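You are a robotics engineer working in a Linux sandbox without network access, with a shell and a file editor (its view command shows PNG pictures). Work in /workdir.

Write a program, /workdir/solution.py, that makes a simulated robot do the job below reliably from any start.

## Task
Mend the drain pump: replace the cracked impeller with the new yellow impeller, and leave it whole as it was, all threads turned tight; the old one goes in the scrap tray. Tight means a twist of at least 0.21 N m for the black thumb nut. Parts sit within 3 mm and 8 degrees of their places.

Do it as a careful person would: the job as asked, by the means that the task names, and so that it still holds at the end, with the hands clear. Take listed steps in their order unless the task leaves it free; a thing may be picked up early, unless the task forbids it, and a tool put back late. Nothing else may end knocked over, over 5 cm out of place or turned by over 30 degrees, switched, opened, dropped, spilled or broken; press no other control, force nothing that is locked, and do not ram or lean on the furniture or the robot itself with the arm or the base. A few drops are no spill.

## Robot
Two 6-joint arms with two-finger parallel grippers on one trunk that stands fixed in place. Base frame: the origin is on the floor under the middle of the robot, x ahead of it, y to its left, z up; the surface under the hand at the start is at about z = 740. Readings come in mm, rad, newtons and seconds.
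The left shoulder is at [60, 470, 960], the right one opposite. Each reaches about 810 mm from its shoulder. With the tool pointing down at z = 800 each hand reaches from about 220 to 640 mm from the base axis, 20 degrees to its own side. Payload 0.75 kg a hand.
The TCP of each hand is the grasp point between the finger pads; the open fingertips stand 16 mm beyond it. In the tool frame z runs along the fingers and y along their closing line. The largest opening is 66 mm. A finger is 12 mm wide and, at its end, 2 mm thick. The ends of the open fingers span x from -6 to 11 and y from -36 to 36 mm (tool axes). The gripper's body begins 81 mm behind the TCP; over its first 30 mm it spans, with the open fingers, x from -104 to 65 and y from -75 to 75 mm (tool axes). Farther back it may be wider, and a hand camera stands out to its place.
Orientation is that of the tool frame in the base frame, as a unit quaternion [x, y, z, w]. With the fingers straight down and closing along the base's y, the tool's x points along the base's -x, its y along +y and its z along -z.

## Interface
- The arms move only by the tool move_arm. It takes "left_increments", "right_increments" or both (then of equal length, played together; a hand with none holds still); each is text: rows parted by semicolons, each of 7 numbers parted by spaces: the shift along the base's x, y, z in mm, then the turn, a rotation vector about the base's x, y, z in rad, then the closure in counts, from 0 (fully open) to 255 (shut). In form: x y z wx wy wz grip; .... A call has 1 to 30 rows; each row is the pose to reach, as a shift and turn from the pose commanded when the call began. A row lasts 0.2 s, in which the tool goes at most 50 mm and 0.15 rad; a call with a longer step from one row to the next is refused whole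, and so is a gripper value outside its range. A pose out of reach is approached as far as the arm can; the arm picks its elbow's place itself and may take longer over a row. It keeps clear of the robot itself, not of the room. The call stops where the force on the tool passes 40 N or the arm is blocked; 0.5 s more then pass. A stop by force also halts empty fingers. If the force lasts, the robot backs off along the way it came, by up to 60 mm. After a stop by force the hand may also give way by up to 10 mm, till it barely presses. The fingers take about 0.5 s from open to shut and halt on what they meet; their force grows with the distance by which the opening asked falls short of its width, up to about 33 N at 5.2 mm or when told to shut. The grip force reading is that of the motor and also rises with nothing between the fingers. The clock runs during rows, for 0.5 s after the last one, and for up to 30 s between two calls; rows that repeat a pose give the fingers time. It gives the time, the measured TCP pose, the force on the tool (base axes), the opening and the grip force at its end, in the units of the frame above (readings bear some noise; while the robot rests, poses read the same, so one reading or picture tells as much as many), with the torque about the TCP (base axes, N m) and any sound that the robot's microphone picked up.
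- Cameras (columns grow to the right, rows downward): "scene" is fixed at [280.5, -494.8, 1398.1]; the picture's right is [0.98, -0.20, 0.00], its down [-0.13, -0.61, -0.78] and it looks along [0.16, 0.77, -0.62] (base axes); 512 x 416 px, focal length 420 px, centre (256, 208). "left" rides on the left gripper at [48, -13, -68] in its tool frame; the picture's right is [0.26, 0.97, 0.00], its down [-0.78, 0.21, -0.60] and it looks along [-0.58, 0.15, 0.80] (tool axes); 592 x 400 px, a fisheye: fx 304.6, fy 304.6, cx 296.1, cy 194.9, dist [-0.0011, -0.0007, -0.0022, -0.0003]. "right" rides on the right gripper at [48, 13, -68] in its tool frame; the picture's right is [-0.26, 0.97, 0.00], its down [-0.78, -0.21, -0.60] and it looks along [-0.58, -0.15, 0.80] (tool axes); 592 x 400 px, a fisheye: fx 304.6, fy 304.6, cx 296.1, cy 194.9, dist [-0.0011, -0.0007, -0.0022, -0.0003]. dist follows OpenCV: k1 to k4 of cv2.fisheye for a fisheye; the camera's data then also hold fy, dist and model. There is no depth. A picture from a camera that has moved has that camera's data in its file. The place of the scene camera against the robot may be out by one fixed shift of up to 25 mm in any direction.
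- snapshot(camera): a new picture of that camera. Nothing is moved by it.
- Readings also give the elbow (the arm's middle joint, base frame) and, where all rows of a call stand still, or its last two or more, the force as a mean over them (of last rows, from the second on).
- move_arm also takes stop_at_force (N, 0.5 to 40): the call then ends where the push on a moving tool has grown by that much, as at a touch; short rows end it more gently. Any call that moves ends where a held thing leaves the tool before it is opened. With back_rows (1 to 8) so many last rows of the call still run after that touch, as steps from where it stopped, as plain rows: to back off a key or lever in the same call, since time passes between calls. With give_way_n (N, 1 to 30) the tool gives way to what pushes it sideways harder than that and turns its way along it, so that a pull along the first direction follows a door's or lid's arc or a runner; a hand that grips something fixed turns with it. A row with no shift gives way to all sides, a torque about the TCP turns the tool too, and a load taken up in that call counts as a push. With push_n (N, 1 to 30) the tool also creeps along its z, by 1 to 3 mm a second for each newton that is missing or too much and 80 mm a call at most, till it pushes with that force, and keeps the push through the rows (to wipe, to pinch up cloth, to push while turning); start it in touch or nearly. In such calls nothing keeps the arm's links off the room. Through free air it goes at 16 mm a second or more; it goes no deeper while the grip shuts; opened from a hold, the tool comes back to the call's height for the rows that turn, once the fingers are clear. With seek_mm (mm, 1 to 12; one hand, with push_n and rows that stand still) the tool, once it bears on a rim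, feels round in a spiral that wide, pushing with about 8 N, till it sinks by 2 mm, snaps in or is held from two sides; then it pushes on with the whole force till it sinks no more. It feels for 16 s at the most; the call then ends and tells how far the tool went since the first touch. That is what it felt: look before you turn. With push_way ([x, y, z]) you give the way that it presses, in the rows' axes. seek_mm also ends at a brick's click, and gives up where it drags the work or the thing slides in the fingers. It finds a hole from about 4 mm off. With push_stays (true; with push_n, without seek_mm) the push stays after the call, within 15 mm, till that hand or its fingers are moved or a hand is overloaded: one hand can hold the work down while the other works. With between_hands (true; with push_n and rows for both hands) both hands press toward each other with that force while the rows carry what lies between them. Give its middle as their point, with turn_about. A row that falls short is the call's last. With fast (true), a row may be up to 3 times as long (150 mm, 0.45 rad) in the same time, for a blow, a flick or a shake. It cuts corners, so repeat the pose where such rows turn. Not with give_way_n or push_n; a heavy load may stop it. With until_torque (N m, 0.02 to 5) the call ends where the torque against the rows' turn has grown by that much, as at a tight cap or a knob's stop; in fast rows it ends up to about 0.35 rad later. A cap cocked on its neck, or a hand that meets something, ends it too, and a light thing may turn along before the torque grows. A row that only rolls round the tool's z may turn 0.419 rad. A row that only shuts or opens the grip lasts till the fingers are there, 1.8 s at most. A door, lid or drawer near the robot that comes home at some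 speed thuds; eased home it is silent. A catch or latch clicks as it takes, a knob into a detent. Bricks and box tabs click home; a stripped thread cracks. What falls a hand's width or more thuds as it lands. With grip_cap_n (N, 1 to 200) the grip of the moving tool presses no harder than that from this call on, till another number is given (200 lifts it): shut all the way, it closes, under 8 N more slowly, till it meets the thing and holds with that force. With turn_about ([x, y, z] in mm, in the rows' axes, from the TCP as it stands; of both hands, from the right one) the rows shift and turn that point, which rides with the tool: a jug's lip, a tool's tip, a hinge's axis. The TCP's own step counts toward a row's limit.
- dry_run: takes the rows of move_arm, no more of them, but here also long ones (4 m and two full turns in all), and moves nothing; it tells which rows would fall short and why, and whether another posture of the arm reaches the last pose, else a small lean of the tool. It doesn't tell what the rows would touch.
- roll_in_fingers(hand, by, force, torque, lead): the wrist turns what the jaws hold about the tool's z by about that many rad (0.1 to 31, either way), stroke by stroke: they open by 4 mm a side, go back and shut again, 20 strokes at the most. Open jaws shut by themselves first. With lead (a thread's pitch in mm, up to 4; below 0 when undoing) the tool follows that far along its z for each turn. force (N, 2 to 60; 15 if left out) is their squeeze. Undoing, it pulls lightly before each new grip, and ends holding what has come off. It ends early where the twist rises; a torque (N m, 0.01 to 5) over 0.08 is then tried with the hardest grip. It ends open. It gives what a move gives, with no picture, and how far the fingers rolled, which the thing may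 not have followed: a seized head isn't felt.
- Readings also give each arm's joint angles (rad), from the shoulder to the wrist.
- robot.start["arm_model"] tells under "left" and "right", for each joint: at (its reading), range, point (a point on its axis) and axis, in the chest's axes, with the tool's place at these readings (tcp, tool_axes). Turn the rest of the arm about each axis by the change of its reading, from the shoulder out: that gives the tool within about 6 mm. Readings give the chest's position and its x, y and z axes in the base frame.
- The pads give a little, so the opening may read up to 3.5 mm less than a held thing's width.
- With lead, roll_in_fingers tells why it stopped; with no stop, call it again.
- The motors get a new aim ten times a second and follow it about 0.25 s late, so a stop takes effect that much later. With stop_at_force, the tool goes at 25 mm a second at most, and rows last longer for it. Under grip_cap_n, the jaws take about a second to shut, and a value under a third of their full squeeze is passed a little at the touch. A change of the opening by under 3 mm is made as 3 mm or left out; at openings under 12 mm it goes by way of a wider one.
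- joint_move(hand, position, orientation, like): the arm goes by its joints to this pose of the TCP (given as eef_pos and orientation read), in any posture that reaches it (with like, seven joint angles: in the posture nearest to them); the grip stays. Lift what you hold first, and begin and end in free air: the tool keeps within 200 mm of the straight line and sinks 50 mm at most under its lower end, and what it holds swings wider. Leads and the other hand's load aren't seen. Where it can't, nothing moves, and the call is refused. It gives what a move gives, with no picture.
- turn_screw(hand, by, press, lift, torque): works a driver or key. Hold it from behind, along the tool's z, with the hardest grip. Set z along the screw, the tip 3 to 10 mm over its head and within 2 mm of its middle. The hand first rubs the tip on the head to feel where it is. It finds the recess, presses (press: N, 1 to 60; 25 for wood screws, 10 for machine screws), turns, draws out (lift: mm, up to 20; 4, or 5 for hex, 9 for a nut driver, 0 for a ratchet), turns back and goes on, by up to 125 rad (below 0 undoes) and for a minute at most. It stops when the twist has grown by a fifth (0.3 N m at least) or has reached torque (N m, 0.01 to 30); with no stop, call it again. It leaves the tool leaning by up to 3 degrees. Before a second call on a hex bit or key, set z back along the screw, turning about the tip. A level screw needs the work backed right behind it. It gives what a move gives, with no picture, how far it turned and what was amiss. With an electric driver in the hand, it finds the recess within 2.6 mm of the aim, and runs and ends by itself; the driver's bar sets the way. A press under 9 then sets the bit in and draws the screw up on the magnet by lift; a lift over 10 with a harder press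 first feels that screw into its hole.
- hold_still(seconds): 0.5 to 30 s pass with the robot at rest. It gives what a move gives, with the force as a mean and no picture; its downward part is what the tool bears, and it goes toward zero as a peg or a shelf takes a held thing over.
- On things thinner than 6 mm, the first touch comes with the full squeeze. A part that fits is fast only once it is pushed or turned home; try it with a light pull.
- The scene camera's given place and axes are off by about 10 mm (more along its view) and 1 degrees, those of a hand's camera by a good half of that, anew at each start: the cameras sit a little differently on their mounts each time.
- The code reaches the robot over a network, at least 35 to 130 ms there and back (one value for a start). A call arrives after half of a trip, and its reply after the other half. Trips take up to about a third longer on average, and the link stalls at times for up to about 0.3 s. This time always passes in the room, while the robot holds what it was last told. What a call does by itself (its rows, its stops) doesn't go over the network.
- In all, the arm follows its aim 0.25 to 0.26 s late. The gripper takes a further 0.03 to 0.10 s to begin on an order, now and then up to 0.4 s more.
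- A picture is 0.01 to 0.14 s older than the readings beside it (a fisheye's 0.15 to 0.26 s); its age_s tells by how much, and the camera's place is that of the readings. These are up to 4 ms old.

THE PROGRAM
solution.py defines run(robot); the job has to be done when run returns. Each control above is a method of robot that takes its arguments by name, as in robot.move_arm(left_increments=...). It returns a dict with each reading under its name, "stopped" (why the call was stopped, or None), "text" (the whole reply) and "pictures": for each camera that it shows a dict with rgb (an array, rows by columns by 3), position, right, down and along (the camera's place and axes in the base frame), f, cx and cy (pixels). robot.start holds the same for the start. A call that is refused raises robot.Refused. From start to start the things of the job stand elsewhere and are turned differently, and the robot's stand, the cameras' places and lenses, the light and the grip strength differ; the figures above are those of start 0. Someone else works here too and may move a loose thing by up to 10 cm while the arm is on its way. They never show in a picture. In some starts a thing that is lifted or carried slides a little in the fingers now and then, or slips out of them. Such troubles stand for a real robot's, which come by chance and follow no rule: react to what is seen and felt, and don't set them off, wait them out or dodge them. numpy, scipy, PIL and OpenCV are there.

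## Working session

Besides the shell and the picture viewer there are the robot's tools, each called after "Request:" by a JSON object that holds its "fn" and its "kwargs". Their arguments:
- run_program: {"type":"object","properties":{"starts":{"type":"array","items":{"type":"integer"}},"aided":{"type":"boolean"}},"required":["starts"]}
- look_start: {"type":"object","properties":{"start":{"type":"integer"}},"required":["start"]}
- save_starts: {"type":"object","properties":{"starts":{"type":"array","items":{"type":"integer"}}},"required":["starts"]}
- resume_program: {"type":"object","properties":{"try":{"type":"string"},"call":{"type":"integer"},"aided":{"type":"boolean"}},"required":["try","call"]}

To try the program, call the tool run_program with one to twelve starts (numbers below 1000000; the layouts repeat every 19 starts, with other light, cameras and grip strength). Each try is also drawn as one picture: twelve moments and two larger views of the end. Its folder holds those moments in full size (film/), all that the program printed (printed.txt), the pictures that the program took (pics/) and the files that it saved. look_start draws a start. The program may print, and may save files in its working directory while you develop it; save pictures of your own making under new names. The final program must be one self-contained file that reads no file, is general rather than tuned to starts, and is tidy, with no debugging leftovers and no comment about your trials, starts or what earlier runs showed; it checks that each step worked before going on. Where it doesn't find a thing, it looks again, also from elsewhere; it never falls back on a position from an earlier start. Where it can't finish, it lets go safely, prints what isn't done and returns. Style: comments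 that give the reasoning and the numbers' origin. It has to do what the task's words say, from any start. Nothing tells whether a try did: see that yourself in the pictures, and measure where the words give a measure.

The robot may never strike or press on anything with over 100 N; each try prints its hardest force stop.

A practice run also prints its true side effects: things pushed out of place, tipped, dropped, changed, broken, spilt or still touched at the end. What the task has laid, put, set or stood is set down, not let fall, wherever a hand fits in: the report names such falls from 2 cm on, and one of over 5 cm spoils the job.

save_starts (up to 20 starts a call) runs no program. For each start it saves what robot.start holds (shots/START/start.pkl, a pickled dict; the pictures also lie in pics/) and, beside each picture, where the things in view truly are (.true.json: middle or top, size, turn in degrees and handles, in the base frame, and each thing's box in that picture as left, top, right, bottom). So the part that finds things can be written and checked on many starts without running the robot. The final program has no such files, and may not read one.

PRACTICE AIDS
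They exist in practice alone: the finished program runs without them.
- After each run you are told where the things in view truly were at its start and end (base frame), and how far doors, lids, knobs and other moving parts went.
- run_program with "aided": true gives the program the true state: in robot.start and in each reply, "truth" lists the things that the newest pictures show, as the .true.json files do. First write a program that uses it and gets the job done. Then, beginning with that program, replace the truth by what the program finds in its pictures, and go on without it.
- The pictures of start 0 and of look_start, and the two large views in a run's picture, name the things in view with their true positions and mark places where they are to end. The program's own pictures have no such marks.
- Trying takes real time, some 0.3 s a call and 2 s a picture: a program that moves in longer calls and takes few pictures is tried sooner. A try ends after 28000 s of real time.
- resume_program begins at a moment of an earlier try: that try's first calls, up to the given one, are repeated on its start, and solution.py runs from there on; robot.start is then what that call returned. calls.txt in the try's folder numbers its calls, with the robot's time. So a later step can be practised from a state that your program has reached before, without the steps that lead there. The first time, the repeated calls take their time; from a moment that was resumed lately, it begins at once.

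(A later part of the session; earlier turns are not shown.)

```bash
cd /workdir/dev; cat src/50_arm.py
```

```text
# ----------------------------------------------------------------------------- the arms

JOINTS = [0, 1, 3, 4, 5, 6]            # the third of the seven readings is a dummy
OPEN = 66.0
MM_PER_RAD = np.array([1, 1, 1, 200, 200, 200.0])      # a turn weighs as it moves the tool, 200 mm from the wrist
# How far a joint's command must lead before the joint follows, and how far the joint sags; at 450 mm of reach.
BAND = np.array([4.5, 13, 8, 2, 1, 4]) / 1000
SAG = np.array([0, -18, -8, 0, 0, 0]) / 1000
STIFFNESS = np.array([195, 195, 195, 45, 45, 20]) * 1000.0      # N mm per rad that a blocked joint lags
MOST_LEAD = np.array([0.05, 0.09, 0.07, 0.05, 0.05, 0.05])      # with more, the robot takes the arm for blocked
TOUCH = 7.0                             # N: friction alone reads up to 5 N going up or down
# The readings' errors act like offsets of the six joints, a shift, and a small rest that is local to a posture.
LASTING_ERROR = [0.02, 0.01, 0.015, 0.045, 0.03, 0.045, 4, 4, 6]
LOCAL_ERROR = [0.5, 0.5, 0.5, 0.002, 0.002, 0.002]
# The left hand camera in tool axes, as the pictures' data give it; the right one is its mirror image.
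MOUNT = pose([48.8, -11.9, -67.4], squared_up([[0.2563, -0.7758, -0.5765], [0.9666, 0.2059, 0.1527], [0.0002, -0.5964, 0.8027]]))


class Trouble(Exception):
    """A step did not go as it should; the text says what was seen or felt."""


class Stopped(Trouble):
    """The robot has cut a move short."""


def counts(opening):
    return int(round(255 * (1 - opening / OPEN)))


class Chain:
    """An arm's kinematics, from robot.start['arm_model']."""

    def __init__(self, model, chest):
        self.zero, self.range = np.array(model['at'])[JOINTS], np.array(model['range'])[JOINTS]
        self.axes = unit(np.array(model['axis'])[JOINTS]) @ chest[:3, :3].T
        self.points = apply(chest, np.array(model['point'])[JOINTS])
        self.tool = chest @ pose(model['tcp'], squared_up(np.array(model['tool_axes']).T))
        self.shoulder = self.points[1]
        self.hand_length = np.linalg.norm(self.tool[:3, 3] - self.points[4])
        upper = self.points[2] - self.shoulder
        self.stretch = np.linalg.norm(upper) + np.linalg.norm(self.points[4] - self.points[2])
        # The upper arm's least elevation, 0.02 rad short of the shoulder joint's end.
        self.lowest = np.arctan2(upper[2], upper @ np.cross(self.axes[1], UP)) - (self.range[1, 1] - self.zero[1]) + 0.02

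    def forward(self, q):
        """The tool's pose and its Jacobian."""
        T, axes, points = np.eye(4), [], []
        for axis, point, angle in zip(self.axes, self.points, q - self.zero):
            axes.append(T[:3, :3] @ axis)
            points.append(apply(T, point))
            R = turn(axis * angle)
            T = T @ pose(point - R @ point, R)
        T = T @ self.tool
        return T, np.vstack([np.cross(axes, T[:3, 3] - np.array(points)).T, np.transpose(axes)])

    def inverse(self, T, q, hold=0.0):
        """Joint angles for pose T, next to q; hold (mm per rad) keeps them near q where T says little."""
        seed = q = np.array(q, float)
        for _ in range(40):
            F, J = self.forward(q)
            J = J * MM_PER_RAD[:, None]
            step = np.linalg.solve(J.T @ J + np.eye(6) * (9 + hold ** 2), J.T @ (gap(T, F) * MM_PER_RAD) + hold ** 2 * (seed - q))
            q = q + step / max(1, np.abs(step).max() / 0.3)
            if np.abs(step).max() < 2e-5:
                break
        return q

    def slack(self, T):
        """How far the wrist stays inside the arm's reach at this tool pose; for a low wrist the elbow has to bend."""
        wrist = T[:3, 3] - self.hand_length * T[:3, 2] - self.shoulder
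        return self.stretch * np.cos(max(0, self.lowest - np.arcsin(unit(wrist)[2]))) - np.linalg.norm(wrist)

    def posture(self, T):
        """Joint angles for pose T with the elbow up and the last joint within half a turn of its middle."""
        def bearing(p):
            return np.arctan2(*(p - self.shoulder)[1::-1])

        q = np.array([0, 0.5, 1.3, 0, 1.35, 0])               # hand down at mid reach
        q[0] = self.zero[0] + self.axes[0, 2] * wrap(bearing(T[:3, 3]) - bearing(self.points[4]))
        F, J = self.forward(q)
        q[5] = rotvec(T[:3, :3] @ F[:3, :3].T) @ J[3:, 5]
        q = self.inverse(T, q)
        q[5] = wrap(q[5])
        return q


class Arm:
    """Moves a hand to true poses, making up for the readings' errors and the joints' friction."""

    def __init__(self, robot, side, belief):
        self.robot, self.side, self.belief = robot, side, belief
        start = robot.start
        self.chain = Chain(start['arm_model'][side], pose(start['chest position'], squared_up(np.transpose(start['chest axes']))))
        self.mount = MOUNT if side == 'left' else np.diag([1, -1, 1, 1.0]) @ MOUNT @ np.diag([-1, 1, 1, 1.0])
        self.eye = self.mount                                   # where the camera truly sits
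        self.lasting, self.local = side + ' lasting', side + ' local'
        belief.forget(self.lasting, LASTING_ERROR)
        belief.forget(self.local, LOCAL_ERROR)
        self.grip, self.held, self.sag = 0, None, SAG
        self.take(start)
        self.aim, self.last_seen = self.q, self.read

    def take(self, reply):
        side = self.side
        self.reply = reply
        self.read = pose(reply[side + '_eef_pos'], Rotation.from_quat(reply[side + '_orientation']).as_matrix())
        self.q = self.chain.inverse(self.read, np.array(reply[side + '_joint angles'])[JOINTS], hold=80)
        self.width = reply[side + '_gripper_width']
        self.force = np.array(reply.get(side + '_mean force', reply[side + '_force']))
        self.torque = np.array(reply[side + '_torque'])
        return reply

    def load(self, q):
        """Sag and friction of the two lifting joints grow with the reach."""
        reach = np.linalg.norm((self.chain.forward(q)[0][:3, 3] - self.chain.shoulder)[:2]) / 450
        return np.array([1, reach, reach, 1, 1, 1])

    def easy(self, q):
        """The command that holds the arm at q without pushing."""
        return q + self.sag * self.load(q)

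    def sync(self):
        """Rows count from the commanded pose, which no reading gives. A move by joints sets it to a known one."""
        self.aim = self.easy(self.q)
        T = self.chain.forward(self.aim)[0]
        self.take(self.robot.joint_move(hand=self.side, position=T[:3, 3].tolist(),
                                        orientation=Rotation.from_matrix(T[:3, :3]).as_quat().tolist(),
                                        like=list(self.reply[self.side + '_joint angles'])))

    def error_map(self, q):
        """Matrix from the lasting and local errors to the tool's shift and turn in this posture."""
        return np.hstack([self.chain.forward(q)[1], np.eye(6)[:, :3], np.eye(6)])

    def error(self, q):
        return self.error_map(q) @ np.r_[self.belief[self.lasting], self.belief[self.local]]

    @property
    def tool(self):
        """The tool's true pose."""
        return offset(self.read, self.error(self.q))

    def tool_at(self, q):
        return offset(self.chain.forward(q)[0], self.error(q))

    def joints_for(self, T, seed=None):
        """The joint readings at which the tool is truly at T."""
        q = self.chain.posture(T) if seed is None else seed
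        for _ in range(2):
            q = self.chain.inverse(offset(T, -self.error(q)), q)
        return q

    def spare_reach(self, T):
        """By how much a true pose is within reach, beyond 4 mm that keep the elbow bent."""
        return self.chain.slack(pose(-self.belief[self.lasting][6:]) @ T) - 4

    def eased(self, T, point=(0, 0, 0)):
        """Pose T, leaned toward the shoulder about this point of the tool as far as the reach needs."""
        pivot = pose(apply(T, point))
        axis = unit(np.cross(T[:3, 3] - self.chain.shoulder, UP))
        for lean in np.arange(0, 0.7, 0.005):
            leaned = pivot @ pose(R=turn(lean * axis)) @ inv(pivot) @ T
            if self.spare_reach(leaned) >= 0:
                return leaned
        raise Trouble('the place is out of reach')

    def facing(self, p, roll=0.0):
        """The pose at p with the fingers down and the last joint at about this angle."""
        return pose(p, turn((np.arctan2(*(p - self.chain.shoulder)[1::-1]) + roll) * UP) @ DOWN)

    def play(self, aims, grip=None):
        """Commands these joint angles, one row each, in as many calls as they need."""
        grip = self.grip if grip is None else grip
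        for k in range(0, len(aims), 30):
            start, rows = self.chain.forward(self.aim)[0], [np.zeros(7)]
            for aim in aims[k:k + 30]:
                row = np.r_[gap(self.chain.forward(aim)[0], start), grip]
                if np.linalg.norm(row[3:6] - rows[-1][3:6]) > 3:   # past half a turn the rotation vector flips over
                    row[3:6] -= 2 * np.pi * unit(row[3:6])
                rows.append(row)
            text = '; '.join('%.2f %.2f %.2f %.5f %.5f %.5f %d' % tuple(row) for row in rows[1:])
            reply = self.take(self.robot.move_arm(**{self.side + '_increments': text}))
            self.aim, self.grip = aim, grip
            why = reply['stopped'] or ('a pose was out of reach' if 'out of reach' in reply['text'] else None)
            if why:
                self.sync()
            self.check_grip()
            if why:
                raise Stopped(why)

    def check_grip(self):
        if self.held and self.width < 4:
            thing, self.held = self.held, None
            thing.lose()
            raise Trouble('the %s slipped out of the fingers' % thing.name)

    def sweep(self, aims, rest=0, grip=None):
        """Like play, with rows put in where a step would be longer than a row may be."""
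        rows = [self.aim]
        for aim in aims:
            step = gap(self.chain.forward(aim)[0], self.chain.forward(rows[-1])[0])
            n = int(np.ceil(max(np.linalg.norm(step[:3]) / 44, np.linalg.norm(step[3:]) / 0.14, abs(aim - rows[-1])[5] / 1.5, 1e-6)))
            rows += list(np.linspace(rows[-1], aim, n + 1)[1:])
        self.play(rows[1:] + rows[-1:] * rest, grip)

    def follow(self, path):
        """Takes the joints along a path through free air, leading each by its friction band in the way that it goes."""
        aims, way, anchor, turned_back = [], np.zeros(6), self.q, self.q
        lead = np.clip(self.aim - self.easy(self.q), -BAND - 0.008, BAND + 0.008)
        for q in path:
            moving = np.abs(q - anchor) > 0.004
            turned_back = np.where(moving & (np.sign(q - anchor) != way), anchor, turned_back)
            way, anchor = np.where(moving, np.sign(q - anchor), way), np.where(moving, q, anchor)
            aims.append(self.easy(q) + np.where(way, way * BAND * self.load(q), lead))
        self.sweep(aims)
        # A joint that has come a good way rests at the edge of its band; what is left over is sag.
        rest = (self.aim - self.easy(self.q)) / self.load(self.q) - way * BAND
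        self.sag = self.sag + np.where(way * (self.q - turned_back) > 0.012, 0.5 * np.clip(rest, -0.012, 0.012), 0)

    def line(self, T, step=36.0, start=None, near=False):
        """Joint path on which the TCP goes straight to T while the joints share out the turn."""
        start = self.q if start is None else start
        goal = self.joints_for(T, start if near else None)
        A, B = self.chain.forward(start)[0], self.chain.forward(goal)[0]
        n = int(np.ceil(max(np.linalg.norm(B[:3, 3] - A[:3, 3]) / step, np.abs(goal - start).max() / 0.125,
                            np.linalg.norm(gap(B, A)[3:]) / 0.125, 1e-6)))
        path = []
        for t in np.arange(1, n) / n:
            q = start + t * (goal - start)
            between = pose(A[:3, 3] + t * (B[:3, 3] - A[:3, 3]), self.chain.forward(q)[0][:3, :3])
            path.append(self.chain.inverse(between, q) if self.chain.slack(between) > 3 else q)
        return path + [goal]

    def go(self, T, point=(0, 0, 0), step=10.0):
        """A short, slow move."""
        self.follow(self.line(self.eased(T, point), step, near=True))

    def wrist_step(self, T, point, miss):
        """The turn of the last three joints that shifts a point of the tool by miss and brings the yaw to T's."""
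        J = self.chain.forward(self.q)[1][:, 3:]
        J = np.vstack([(J[:3] + np.cross(J[3:].T, T[:3, :3] @ point).T)[:2], J[5]])
        return np.r_[0, 0, 0, np.linalg.solve(J, np.r_[miss[:2], gap(T, self.tool)[5]])]

    def settle(self, T, point=(0, 0, 0), within=0.8, height=1.5):
        """Corrects till this point of the tool is in its place; the wrist, with the least friction, does the finest part."""
        T = self.eased(T, point)
        for count in range(12):
            miss, spin = apply(T, point) - apply(self.tool, point), gap(T, self.tool)[3:]
            ease = 1 + 0.06 * count                             # or it would hunt at the edge of a bound
            posed = abs(miss[2]) < height * ease and np.linalg.norm(spin[:2]) < 0.02 * ease
            if posed and abs(spin[2]) < 0.02 * ease and np.linalg.norm(miss[:2]) < within * ease:
                return
            if posed and np.linalg.norm(miss[:2]) < 2.5:
                step = self.wrist_step(T, point, miss)
            else:
                step = self.joints_for(T, self.q) - self.q
            # The command is added to, so a joint that sticks is soon pulled along.
            way = np.sign(step) * (np.abs(step) > 0.002)
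            slack = np.maximum(0.6 * BAND * self.load(self.q) - way * (self.aim - self.easy(self.q)), 0)
            self.sweep([self.aim + 0.8 * step + way * slack], rest=1)
        if np.linalg.norm(apply(T, point) - apply(self.tool, point)) > 2 + 2 * height:
            raise Trouble('the hand does not get to its place')

    def slide(self, distance, limit, point=(0, 0, 0), chunk=6.0):
        """Goes straight up (below zero: down) in steps, against a force of up to limit. True if it got all the way."""
        start, sense, trim, effort = self.tool, np.sign(distance), np.zeros(6), 0.0
        lead, moving, felt = self.aim - self.easy(self.q), True, 0.0
        for _ in range(60):
            gone = sense * (apply(self.tool, point) - apply(start, point))[2]
            if gone > abs(distance) - 1:
                return True
            if felt > max(TOUCH, limit - 2) and (not moving or limit <= TOUCH) or effort > limit + 12:
                return False
            if felt < TOUCH:
                # In free air a joint that this motion turns is led by its band, and the wrist takes out any drift.
                step = min(chunk, abs(distance) - gone)
                here, q = (self.joints_for(self.eased(raised(start, sense * d), point), self.q) for d in (gone, gone + step))
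                miss = apply(start, point) - apply(self.tool, point)
                trim = np.clip(trim + 0.6 * self.wrist_step(start, point, miss) * [0, 0, 0, 1, 1, 0], -0.015, 0.015)
                turned = np.abs(q - here) > 0.0004 * step
                aim = self.easy(q) + np.where(turned, np.sign(q - here) * BAND * self.load(q), lead) + trim
                effort = 0.0 if moving and effort > TOUCH else effort + 1.5 * (not moving)
            else:
                # Against a resistance each joint leads by just what a force along the way takes, so nothing is canted.
                aim = self.easy(self.q)
                effort = max(effort + 3 * (not moving), min(felt + 4, limit))
            push = np.clip(sense * effort * self.chain.forward(self.q)[1][2] / STIFFNESS, -MOST_LEAD, MOST_LEAD)
            before = self.read[2, 3]
            try:
                self.sweep([(self.aim + aim + push) / 2, aim + push], rest=2)
            except Stopped:
                return False
            moving, felt = sense * (self.read[2, 3] - before) > 0.5, -sense * self.force[2]
        return False

    def relax(self):
        """Takes off any push, slowly enough that the hand does not rebound."""
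        self.sweep(np.linspace(self.aim, self.easy(self.q), 5)[1:])

    def jaws(self, opening):
        """Opens or shuts the jaws to this width. The big joints go to the middle of their bands, or a jolt would start them."""
        aim = self.aim + (self.easy(self.q) - self.aim) * [0.7, 0.7, 0.7, 0, 0, 0]
        self.sweep([aim], rest=1, grip=counts(opening))

    def roll(self, angle, lift=0.0):
        """Turns the last joint to this angle; the others only follow a thread's lead."""
        aim = np.r_[self.chain.inverse(raised(self.chain.forward(self.aim)[0], lift), self.aim)[:5], angle]
        self.play(np.linspace(self.aim, aim, int(abs(angle - self.aim[5]) / 0.4) + 2)[1:])

    def snapshot(self):
        """A picture and the tool's pose as read. The wait lets the picture, up to 0.26 s old, catch up."""
        self.take(self.robot.hold_still(seconds=0.5))
        self.check_grip()
        picture = Picture(self.robot.snapshot(camera=self.side)['pictures'][self.side])
        travel = np.linalg.norm(gap(self.read, self.last_seen) * MM_PER_RAD)
        self.belief.forget(self.local, LOCAL_ERROR, keep=0.9 * np.exp(-travel / 80))
        self.last_seen = self.read
        return picture

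    def calibrate(self):
        """Finds where the camera truly sits from the fingers' outlines at three openings."""
        def place(x):
            return inv(pose(x[:3]) @ self.mount @ pose(R=turn(x[3:])))

        views = []
        for opening in (20, 42, OPEN):
            self.jaws(opening)
            picture = self.snapshot()
            views.append(View(picture, fingers(self.width), place))
        mean, root = np.zeros(6), np.diag([5, 5, 5, 0.01, 0.01, 0.01])
        fit = Fit(views, views[-1].search(mean, root)[0], mean, root, (20, 12, 8, 5, 3, 2, 2))
        if fit.share < 0.75:
            return False
        self.eye = inv(place(fit.x))
        return True
```

```bash
cd /workdir/dev; cat src/60_world.py src/70_handling.py
```

```text
# ----------------------------------------------------------------------------- what is where

class Thing:
    """A body whose pose is kept on the bench (on is None), on another thing or in a hand.

    paint is the colour by which it is looked for; it looks the same again after a turn by period.
    """

    def __init__(self, name, solids, belief, paint, period, hold=None):
        self.name, self.solids, self.belief = name, solids, belief
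        self.paint, self.period, self.hold = paint, period, hold
        self.on, self.base, self.seated, self.last_place = None, None, False, None
        self.points = np.vstack([s.points for s in solids])

    def put(self, on, base, sigma):
        self.on, self.base, self.seated = on, base, False
        self.belief.forget(self.name, sigma)

    def lose(self):
        if self.known:
            self.last_place = self.xy
        self.on, self.base, self.seated = None, None, False

    @property
    def known(self):
        return self.base is not None

    @property
    def local(self):
        return self.base @ nudge(self.belief[self.name])

    @property
    def pose(self):
        frame = np.eye(4) if self.on is None else self.on.tool if isinstance(self.on, Arm) else self.on.pose
        return frame @ self.local

    @property
    def xy(self):
        return self.pose[:2, 3]


def standing(shift, spin):
    """Spread of a pose that is unsure on the bench but upright."""
    return [shift, shift, 0.2, 0.002, 0.002, spin]


class World:
    def __init__(self, robot):
        self.robot, self.belief = robot, Belief()
        self.left, self.right = Arm(robot, 'left', self.belief), Arm(robot, 'right', self.belief)
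        self.pump = Thing('pump', PUMP, self.belief, 'wood', 2 * np.pi)
        self.housing = Thing('pump housing', HOUSING, self.belief, 'white', 2 * np.pi, HOUSING_HOLD)
        self.nuts = [Thing(name + ' thumb nut', NUT, self.belief, 'black', 0, NUT_HOLD) for name in ('first', 'second')]
        self.old = Thing('cracked impeller', impeller('brown'), self.belief, 'wood', np.pi / 2, IMPELLER_HOLD)
        self.new = Thing('yellow impeller', impeller('yellow'), self.belief, 'yellow', np.pi / 2, IMPELLER_HOLD)
        self.tray = Thing('scrap tray', TRAY, self.belief, 'red', np.pi)
        self.leaflet, self.foot = [], np.zeros((0, 2))
        self.things = [self.pump, self.housing, *self.nuts, self.old, self.new, self.tray]
        self.seat(self.housing, pose(FLANGE_Z * UP))
        self.seat(self.old, pose(IMPELLER_Z * UP))
        for nut, stud in zip(self.nuts, STUDS):
            self.seat(nut, pose([*stud, NUT_Z]))

    def seat(self, part, place):
        part.put(self.pump, place, [0.1] * 3 + [0.001] * 3)
        part.seated = True

    def placed(self, but=()):
        """The things whose poses are known."""
        return [t for t in self.things if t.known and t not in but and (t.on is not self.pump or self.pump.known)]

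    def view(self, arm, picture, thing):
        """The thing, with what is seated on it, in a hand's picture; and the unknowns on which that depends."""
        group = [t for t in self.things if t is thing or (t.on is thing and t.seated)]
        body = [s for t in group for s in (t.solids if t is thing else moved(t.solids, t.local))]
        to_camera = inv(arm.tool @ arm.eye)
        rest = self.placed(but=group)
        others = [s for t in rest if t.on is not arm for s in moved(t.solids, to_camera @ t.pose)]
        blind = moved(fingers(arm.width), inv(arm.eye))
        blind += [s for t in rest if t.on is arm for s in moved(t.solids, to_camera @ t.pose)]
        if thing.on is arm:
            names = [thing.name]

            def place(x):
                return inv(arm.eye) @ thing.base @ nudge(x)
        else:
            stack = [thing] if thing.on is None else [thing.on, thing]
            names = [arm.lasting, arm.local] + [t.name for t in stack]
            error_map, read = arm.error_map(arm.q), picture.given @ inv(arm.mount)

            def place(x):
                T = inv(offset(read, error_map @ x[:15]) @ arm.eye)
                for t, part in zip(stack, x[15:].reshape(-1, 6)):
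                    T = T @ t.base @ nudge(part)
                return T
        return View(picture, body, place, others, blind), *self.belief.part(names)

    def measure(self, arm, picture, thing, wide=False, least=15, share=0.6, calm=np.inf):
        """Fits a thing to a hand's picture and, if it matches, corrects the belief.

        A match has at least so many outline points, and lies at most calm deviations from what was believed.
        """
        view, i, mean, root = self.view(arm, picture, thing)
        if len(view.outline(mean)[0]) < least:
            return None
        start = view.search(mean, root)[0] if wide else mean
        fit = Fit([view], start, mean, root, (8, 5, 3, 2, 2) if wide else (6, 4, 3, 2, 2))
        if fit.share < share or fit.count < least or fit.surprise > calm:
            return None if wide else self.measure(arm, picture, thing, True, least, share, calm)
        self.belief.absorb(i, fit)
        return fit

    def look(self, arm):
        """Takes a picture, and checks by it the thing in the hand and, against the fixed pump, the hand's pose."""
        picture, thing = arm.snapshot(), arm.held
        if thing:
            # One picture tells a tilt poorly from a shift, so a slide is tried without a tilt first.
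            for sigma in ([0.3, 0.1, 0.4, 0.002, 0.003, 0.005], [2, 0.3, 3, 0.005, 0.01, 0.2], [2, 2, 2, 0.12, 0.12, 0.1]):
                self.belief.loosen(thing.name, sigma)
                if self.measure(arm, picture, thing, share=0.75, calm=3.5):
                    break
        if self.pump.known:
            self.measure(arm, picture, self.pump, least=40)
        return picture

    def unexplained(self, arm, picture, but=()):
        """Mask of the pixels that neither the fingers nor the things with known poses cover."""
        to_camera = inv(arm.tool @ arm.eye)
        known = [s for t in self.placed(but) for s in moved(t.solids, to_camera @ t.pose)]
        return ~picture.covered(known + moved(fingers(arm.width + 2), inv(arm.eye)))

    @staticmethod
    def ground(arm, picture, uv, height=0.0):
        """Where these pixels' rays meet a plane at this height over the bench."""
        camera = arm.tool @ arm.eye
        rays = picture.rays(uv) @ camera[:3, :3].T
        return camera[:3, 3] + rays * (BENCH_Z + height - camera[2, 3]) / np.minimum(rays[..., 2:], -1e-3)

    def patches(self, arm, picture, thing):
        """Middles of the patches of a thing's colour that are about its size and have bench around them."""
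        size, free = np.ptp(thing.points, axis=0), self.unexplained(arm, picture, but=[thing])
        mask = cv2.morphologyEx((picture.painted(thing.paint) & free).astype(np.uint8), cv2.MORPH_OPEN, np.ones((3, 3)))
        mask = cv2.morphologyEx(mask, cv2.MORPH_CLOSE, np.ones((3 + int(size.max() / 8),) * 2))
        count, labels, stats, middles = cv2.connectedComponentsWithStats(mask)
        bench, found = picture.painted('bench'), []
        for k in range(1, count):
            p = self.ground(arm, picture, middles[k], size[2] / 3)
            scale = np.linalg.norm(p - (arm.tool @ arm.eye)[:3, 3]) / picture.f[0]
            filled = stats[k, cv2.CC_STAT_AREA] * scale ** 2 / (size[0] * size[1])
            if 0.15 < filled < 3 and 150 < p[0] < 800 and abs(p[1]) < 750:
                distance = cv2.distanceTransform((labels != k).astype(np.uint8), cv2.DIST_L2, 3)
                around = bench[(distance > 3) & (distance < 4 + 8 / scale) & free]
                if around.size and around.mean() > 0.35:        # unlike the pictures on the leaflet
                    found.append((abs(np.log(filled)) - around.mean(), p[:2]))
        return [p for _, p in sorted(found, key=lambda f: f[0])[:3]]

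    def find(self, arm, picture, thing):
        """Looks for a thing anywhere on the bench in this picture, turned any way."""
        thing.lose()
        size, tries, fits = np.ptp(thing.points, axis=0).max(), [], []
        middle = (thing.points.min(0) + thing.points.max(0)) / 2 * [1, 1, 0]
        for xy in self.patches(arm, picture, thing):
            for yaw in np.linspace(0, thing.period, max(4, round(thing.period / 0.8)) if thing.period else 1, endpoint=False):
                thing.put(None, upright([*xy, BENCH_Z], yaw) @ pose(-middle), standing(0.2 * size, 0.25))
                view, _, mean, root = self.view(arm, picture, thing)
                x, cost = view.search(mean, root, rounds=5, count=100)
                tries.append((cost, thing.base, x))
        for cost, base, x in sorted(tries, key=lambda t: t[0])[:4]:
            thing.put(None, base, standing(0.2 * size, 0.25))
            view, i, mean, root = self.view(arm, picture, thing)
            fit = Fit([view], x, mean, root, (8, 5, 3, 2, 2))
            if fit.share > 0.7 and fit.count >= 15:
                fits.append((fit.share - 0.02 * fit.surprise, base, fit))
        thing.base = None
        if fits:
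            _, base, fit = max(fits, key=lambda f: f[0])
            thing.put(None, base, standing(0.2 * size, 0.25))
            self.belief.absorb(i, fit)
        return bool(fits)

    def refind(self, arm, picture, thing):
        """Looks for a loose thing where it was, and failing that anywhere in the picture."""
        if thing.known:
            self.belief.loosen(thing.name, standing(4, 0.1))
            if self.measure(arm, picture, thing, share=0.8):
                return True
        return self.find(arm, picture, thing)

    def trace_leaflet(self, arm, picture):
        """Finds the line on which the leaflet's white sheet meets the bench."""
        free = self.unexplained(arm, picture)
        sheet = cv2.morphologyEx((picture.painted('white') & free).astype(np.uint8), cv2.MORPH_OPEN, np.ones((5, 5)))
        _, labels, stats, _ = cv2.connectedComponentsWithStats(sheet)
        sheet = (stats[:, cv2.CC_STAT_AREA] > 2000)[labels] & (labels > 0)
        bench = picture.painted('bench') & free
        # The picture's top is toward the robot.
        v, u = np.nonzero(sheet[5:] & ~sheet[4:-1] & bench[:-5])
        points = self.ground(arm, picture, np.column_stack([u, v + 4.5]))[:, :2]
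        self.foot = np.vstack([self.foot, points[(points[:, 0] < 1000) & (np.abs(points[:, 1]) < 650)]])
        best = 40
        for yaw in np.arange(-0.7, 0.7, 0.02) if len(self.foot) else ():
            x, y = (self.foot @ turn(yaw * UP)[:2, :2]).T
            for front in np.arange(400, 900, 4.0):
                on_line = np.abs(x - front) < 6
                if on_line.sum() > best:
                    best, (low, high) = on_line.sum(), np.percentile(y[on_line], [3, 97])
                    # It is 430 mm wide; what has not been seen of it may lie to either side.
                    self.leaflet = moved(leaflet(min(low, high - 430), max(high, low + 430)),
                                         upright(BENCH_Z * UP, yaw) @ pose([front, 0, 0]))


# ----------------------------------------------------------------------------- fetching and putting down

SIDE = {'left': 1, 'right': -1}
PARKED = {'left': (320, 450, 980), 'right': (300, -380, 980)}
# Places, high over the leaflet's top, from which the hand cameras see all of the bench that is within reach.
LOOKOUTS = [('left', 430, 110), ('left', 270, 200), ('right', 330, -100), ('left', 330, 420), ('right', 250, -130),
            ('left', 500, 330), ('right', 470, -200), ('right', 330, -330), ('left', 250, 80), ('left', 520, 200)]
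LOOKOUT_Z, OVERVIEW_Z = 1030.0, 900.0


class Handling(World):
    def __init__(self, robot):
        super().__init__(robot)
        self.arms = [self.left, self.right]
        self.active, self.taken_spots = None, []

    def obstacles(self, but=()):
        return self.leaflet + [s for t in self.placed(but) if t.on not in self.arms for s in moved(t.solids, t.pose)]

    @staticmethod
    def hand(arm):
        return GRIPPER + fingers(arm.width) + (moved(arm.held.solids, arm.held.local) if arm.held else [])

    def cruise(self, arm, T):
        """Up, across and down to T, no higher than it takes to pass 18 mm over everything."""
        hand, obstacles, A = self.hand(arm), self.obstacles(), arm.tool
        low = max(A[2, 3], T[2, 3])
        for z in np.arange(low, max(low + 1, 1050), 15):
            up = arm.line(arm.eased(raised(A, z - A[2, 3])), near=True)
            across = arm.line(arm.eased(raised(T, z - T[2, 3])), start=up[-1])
            if all(clearance(moved(hand, arm.tool_at(q)), obstacles, 18) >= 18 for q in up[-1:] + across):
                break
        # A pose is repeated at each corner, since the arm trails its aim and would cut it.
        arm.follow(up + up[-1:] + across + across[-1:] + arm.line(arm.eased(T), 25, across[-1], near=True))

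    def park(self, arm):
        self.cruise(arm, pose(PARKED[arm.side], DOWN))

    def travel(self, arm, T):
        """Moves one hand to T, with the other one out of the way."""
        if self.active not in (None, arm):
            self.park(self.active)
        self.active = arm
        self.cruise(arm, T)

    def wake(self):
        """Gets both arms ready: known commands, and cameras placed against the fingers over the plain bench."""
        for arm in self.arms:
            arm.sync()
        for arm, places in ((self.right, ((300, -220), (360, -150), (270, -120))),
                            (self.left, ((320, 430), (290, 350), (380, 470)))):
            for xy in places:
                self.cruise(arm, pose([*xy, 960], DOWN))
                if arm.calibrate():
                    break
            else:
                raise Trouble('the %s camera does not see its fingers' % arm.side)
            self.park(arm)

    def survey(self, wanted):
        """Looks over the bench from one place after the other till these things are found."""
        for side, x, y in LOOKOUTS:
            if all(thing.known for thing in wanted):
                return
            arm = getattr(self, side)
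            self.travel(arm, pose([x, y, LOOKOUT_Z], DOWN))
            if not arm.held:
                arm.jaws(OPEN)
            picture = self.look(arm)
            for thing in wanted:
                if not thing.known:
                    self.find(arm, picture, thing)
            if self.pump.known:
                self.trace_leaflet(arm, picture)
        missing = [thing.name for thing in wanted if not thing.known]
        if missing:
            raise Trouble('not found: ' + ', '.join(missing))

    def nearest_arm(self, xy):
        return min(self.arms, key=lambda arm: np.linalg.norm(arm.chain.shoulder[:2] - xy))

    def locate(self, arm, thing):
        """Finds a loose thing anew, since it may have been moved: from above its last place, then from all round."""
        xy = thing.xy if thing.known else thing.last_place
        for shift, roll in (((-20, 0), 0), ((-60, 50), -0.8), ((-60, -50), 0.8)) if xy is not None else ():
            self.travel(arm, arm.facing(np.r_[xy + shift, OVERVIEW_Z + 50 * abs(roll)], roll))
            if not arm.held:
                arm.jaws(OPEN)
            if self.refind(arm, self.look(arm), thing):
                return
        self.survey([thing])

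    def plan_grasp(self, arm, thing, keyed):
        """Cost and pose of the best grasp: clear of everything, with little lean and, if keyed, square to the thing."""
        p = apply(thing.pose, thing.hold.height * UP)
        square = wrap(yaw_of(thing.pose) - yaw_of(arm.facing(p) @ pose(R=DOWN)) + np.arange(4) * thing.period)
        options = []
        for roll in [*np.arange(-2.5, 2.6, 0.25), *square[np.abs(square) < 2.8]]:
            for lean in np.r_[0, -np.arange(0.02, 0.1, 0.02), -np.arange(0.1, 0.7, 0.05), np.arange(0.05, 0.7, 0.05)]:
                G = arm.facing(p, roll) @ pose(R=turn([0, lean, 0])) @ pose(-PAD)
                if arm.spare_reach(G) > 2:
                    again = keyed and (roll not in square or abs(lean) > 0.05)      # it would need a second grasp
                    options.append((0.4 * abs(roll) + 6 * abs(lean) + 2 * again, G))
        hand, obstacles, best = GRIPPER + fingers(thing.hold.opening), self.obstacles(but=[thing]), (np.inf, None)
        for cost, G in sorted(options, key=lambda option: option[0]):
            if cost >= best[0]:
                break
            room = min(clearance(moved(hand, raised(G, z)), obstacles, 12) for z in (0, 25))
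            if room > 1 and cost + 0.4 * (12 - room) < best[0]:
                best = cost + 0.4 * (12 - room), G
        return best

    def grip(self, arm, thing, grasp):
        """From just above, goes down round a thing and shuts on it; grasp() gives the pose as it is then believed."""
        arm.go(raised(grasp(), 2), PAD, step=8)
        if arm.force[2] > TOUCH + 4:
            raise Trouble('a finger came down on something at the ' + thing.name)
        picture = self.look(arm)
        if not thing.seated:
            self.belief.loosen(thing.name, standing(0.7, 0.01))
            if not self.measure(arm, picture, thing, calm=5):
                raise Trouble('the %s is not between the fingers' % thing.name)
        arm.settle(grasp(), PAD, within=1.0)
        self.shut(arm, thing)

    @staticmethod
    def shut(arm, thing):
        arm.jaws(0)
        if abs(arm.width - thing.hold.width) > 3:
            arm.jaws(thing.hold.opening)
            raise Trouble('the grip on the %s has the wrong width' % thing.name)

    @staticmethod
    def attach(arm, thing):
        """From now on the thing rides in the hand; shutting has centred it between the pads."""
        local = inv(arm.tool) @ thing.pose
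        local[1, 3] -= apply(local, thing.hold.height * UP)[1]
        thing.put(arm, local, [0.8, 0.4, 1.0, 0.012, 0.012, 0.03])
        arm.held = thing

    def pick(self, thing, keyed=False, prefer=None):
        """Takes a loose thing off the bench with the arm that gets at it best."""
        prefer = prefer or self.left
        xy = thing.xy if thing.known else thing.last_place
        within = xy is not None and np.linalg.norm(prefer.chain.shoulder[:2] - xy) < 690
        self.locate(prefer if within or xy is None else self.nearest_arm(xy), thing)
        arm = None
        for _ in range(5):
            plans = [(*self.plan_grasp(a, thing, keyed), a) for a in self.arms]
            cost, G, best = min(plans, key=lambda plan: plan[0] + 1.5 * (plan[2] is not (arm or prefer)))
            if G is None:
                raise Trouble('no hand gets at the ' + thing.name)
            miss = gap(best.eased(raised(G, 30)), best.tool)
            if arm is best and np.linalg.norm(miss[:2]) < 8 and np.linalg.norm(miss[3:]) < 0.3:
                break
            arm = best
            self.travel(arm, raised(G, 30))
            arm.jaws(thing.hold.opening)
            if not self.refind(arm, self.look(arm), thing):
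                raise Trouble('the %s is no longer where it was seen' % thing.name)
        else:
            raise Trouble('the views of the %s do not agree' % thing.name)
        relative = inv(thing.pose) @ G
        self.grip(arm, thing, lambda: thing.pose @ relative)
        self.attach(arm, thing)
        arm.go(raised(arm.tool, 25), PAD)
        self.look(arm)

    def carried_to(self, arm, xy, z):
        """The tool's pose that stands the held thing upright there, with the wrist turned as it is now."""
        def bearing(p):
            return np.arctan2(*(p - arm.chain.shoulder[:2])[::-1])

        thing = arm.held
        return upright([*xy, z], yaw_of(thing.pose) + bearing(xy) - bearing(thing.xy)) @ inv(thing.local)

    def free_spot(self, arm, users):
        """A roomy place on the bench that these arms reach; the strip that both reach is kept for handing over."""
        bodies = [moved(t.solids, t.pose) for t in self.placed() if t.on is None] + [self.leaflet] * bool(self.leaflet)
        outlines = [cv2.convexHull(np.vstack([s.points[:, :2] for s in body]).astype(np.float32)) for body in bodies]
        radius, options = np.linalg.norm(arm.held.points[:, :2], axis=1).max(), []
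        for xy in np.mgrid[280:600:15, -300:600:15].reshape(2, -1).T.astype(float):
            reach = [np.linalg.norm(xy - user.chain.shoulder[:2]) for user in users]
            if 270 < min(reach) and max(reach) < 590 and all(np.linalg.norm(xy - p) > 60 for p in self.taken_spots):
                room = min([-cv2.pointPolygonTest(o, tuple(xy), True) for o in outlines] + [999]) - radius
                in_the_way = max(0, 200 - SIDE[arm.side] * xy[1]) if len(set(users)) == 1 else 0
                cost = 0.1 * np.linalg.norm(xy - arm.held.xy) + 0.3 * in_the_way + 0.5 * max(0, max(reach) - 550)
                if room > 15:
                    options.append((cost - min(room, 75), xy))
        hand, obstacles = GRIPPER + fingers(OPEN), self.obstacles()
        for _, xy in sorted(options, key=lambda option: option[0]):
            if clearance(moved(hand, self.carried_to(arm, xy, BENCH_Z)), obstacles, 12) >= 12:
                return xy
        raise Trouble('no free place for the ' + arm.held.name)

    def is_bare(self, arm, picture, xy):
        """Whether all that the picture shows of the bench within 45 mm of a place is bare."""
        disc = np.array([(*(xy + r * p), BENCH_Z) for r in range(5, 50, 5) for p in ring(0, 0, 1.0)])
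        uv = picture.project(apply(inv(arm.tool @ arm.eye), disc))
        u, v = uv[picture.inside(uv, 1)].round().astype(int).T
        seen = self.unexplained(arm, picture)[v, u]
        return seen.sum() > 30 and picture.painted('bench')[v, u][seen].mean() > 0.93

    def lower(self, arm, floor):
        """Lowers the held thing till the surface at this height bears it, lets go and draws the hand up."""
        thing = arm.held

        def height():
            return apply(thing.pose, thing.points)[:, 2].min() - floor

        arm.go(raised(arm.tool, 7 - height()), PAD, step=8)
        if arm.slide(-height() - 10, TOUCH, PAD, chunk=4) or height() > 7:
            raise Trouble('the %s does not come to rest where the surface should be' % thing.name)
        arm.relax()
        place = upright([*thing.xy, floor], yaw_of(thing.pose))
        arm.held = None
        thing.put(None, place, standing(2, 0.05))
        arm.jaws(thing.hold.opening + 4)
        arm.go(raised(arm.tool, 40), PAD, step=12)

    def put_down(self, arm, users):
        """Stands the held thing on a free place of the bench."""
        for _ in range(6):
            xy = self.free_spot(arm, users)
            self.travel(arm, self.carried_to(arm, xy, BENCH_Z + 45))
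            if self.is_bare(arm, self.look(arm), xy):
                break
            self.taken_spots.append(xy)
        else:
            raise Trouble('no bare place for the ' + arm.held.name)
        arm.go(self.carried_to(arm, xy, BENCH_Z + 20), PAD)
        self.lower(arm, BENCH_Z)
```

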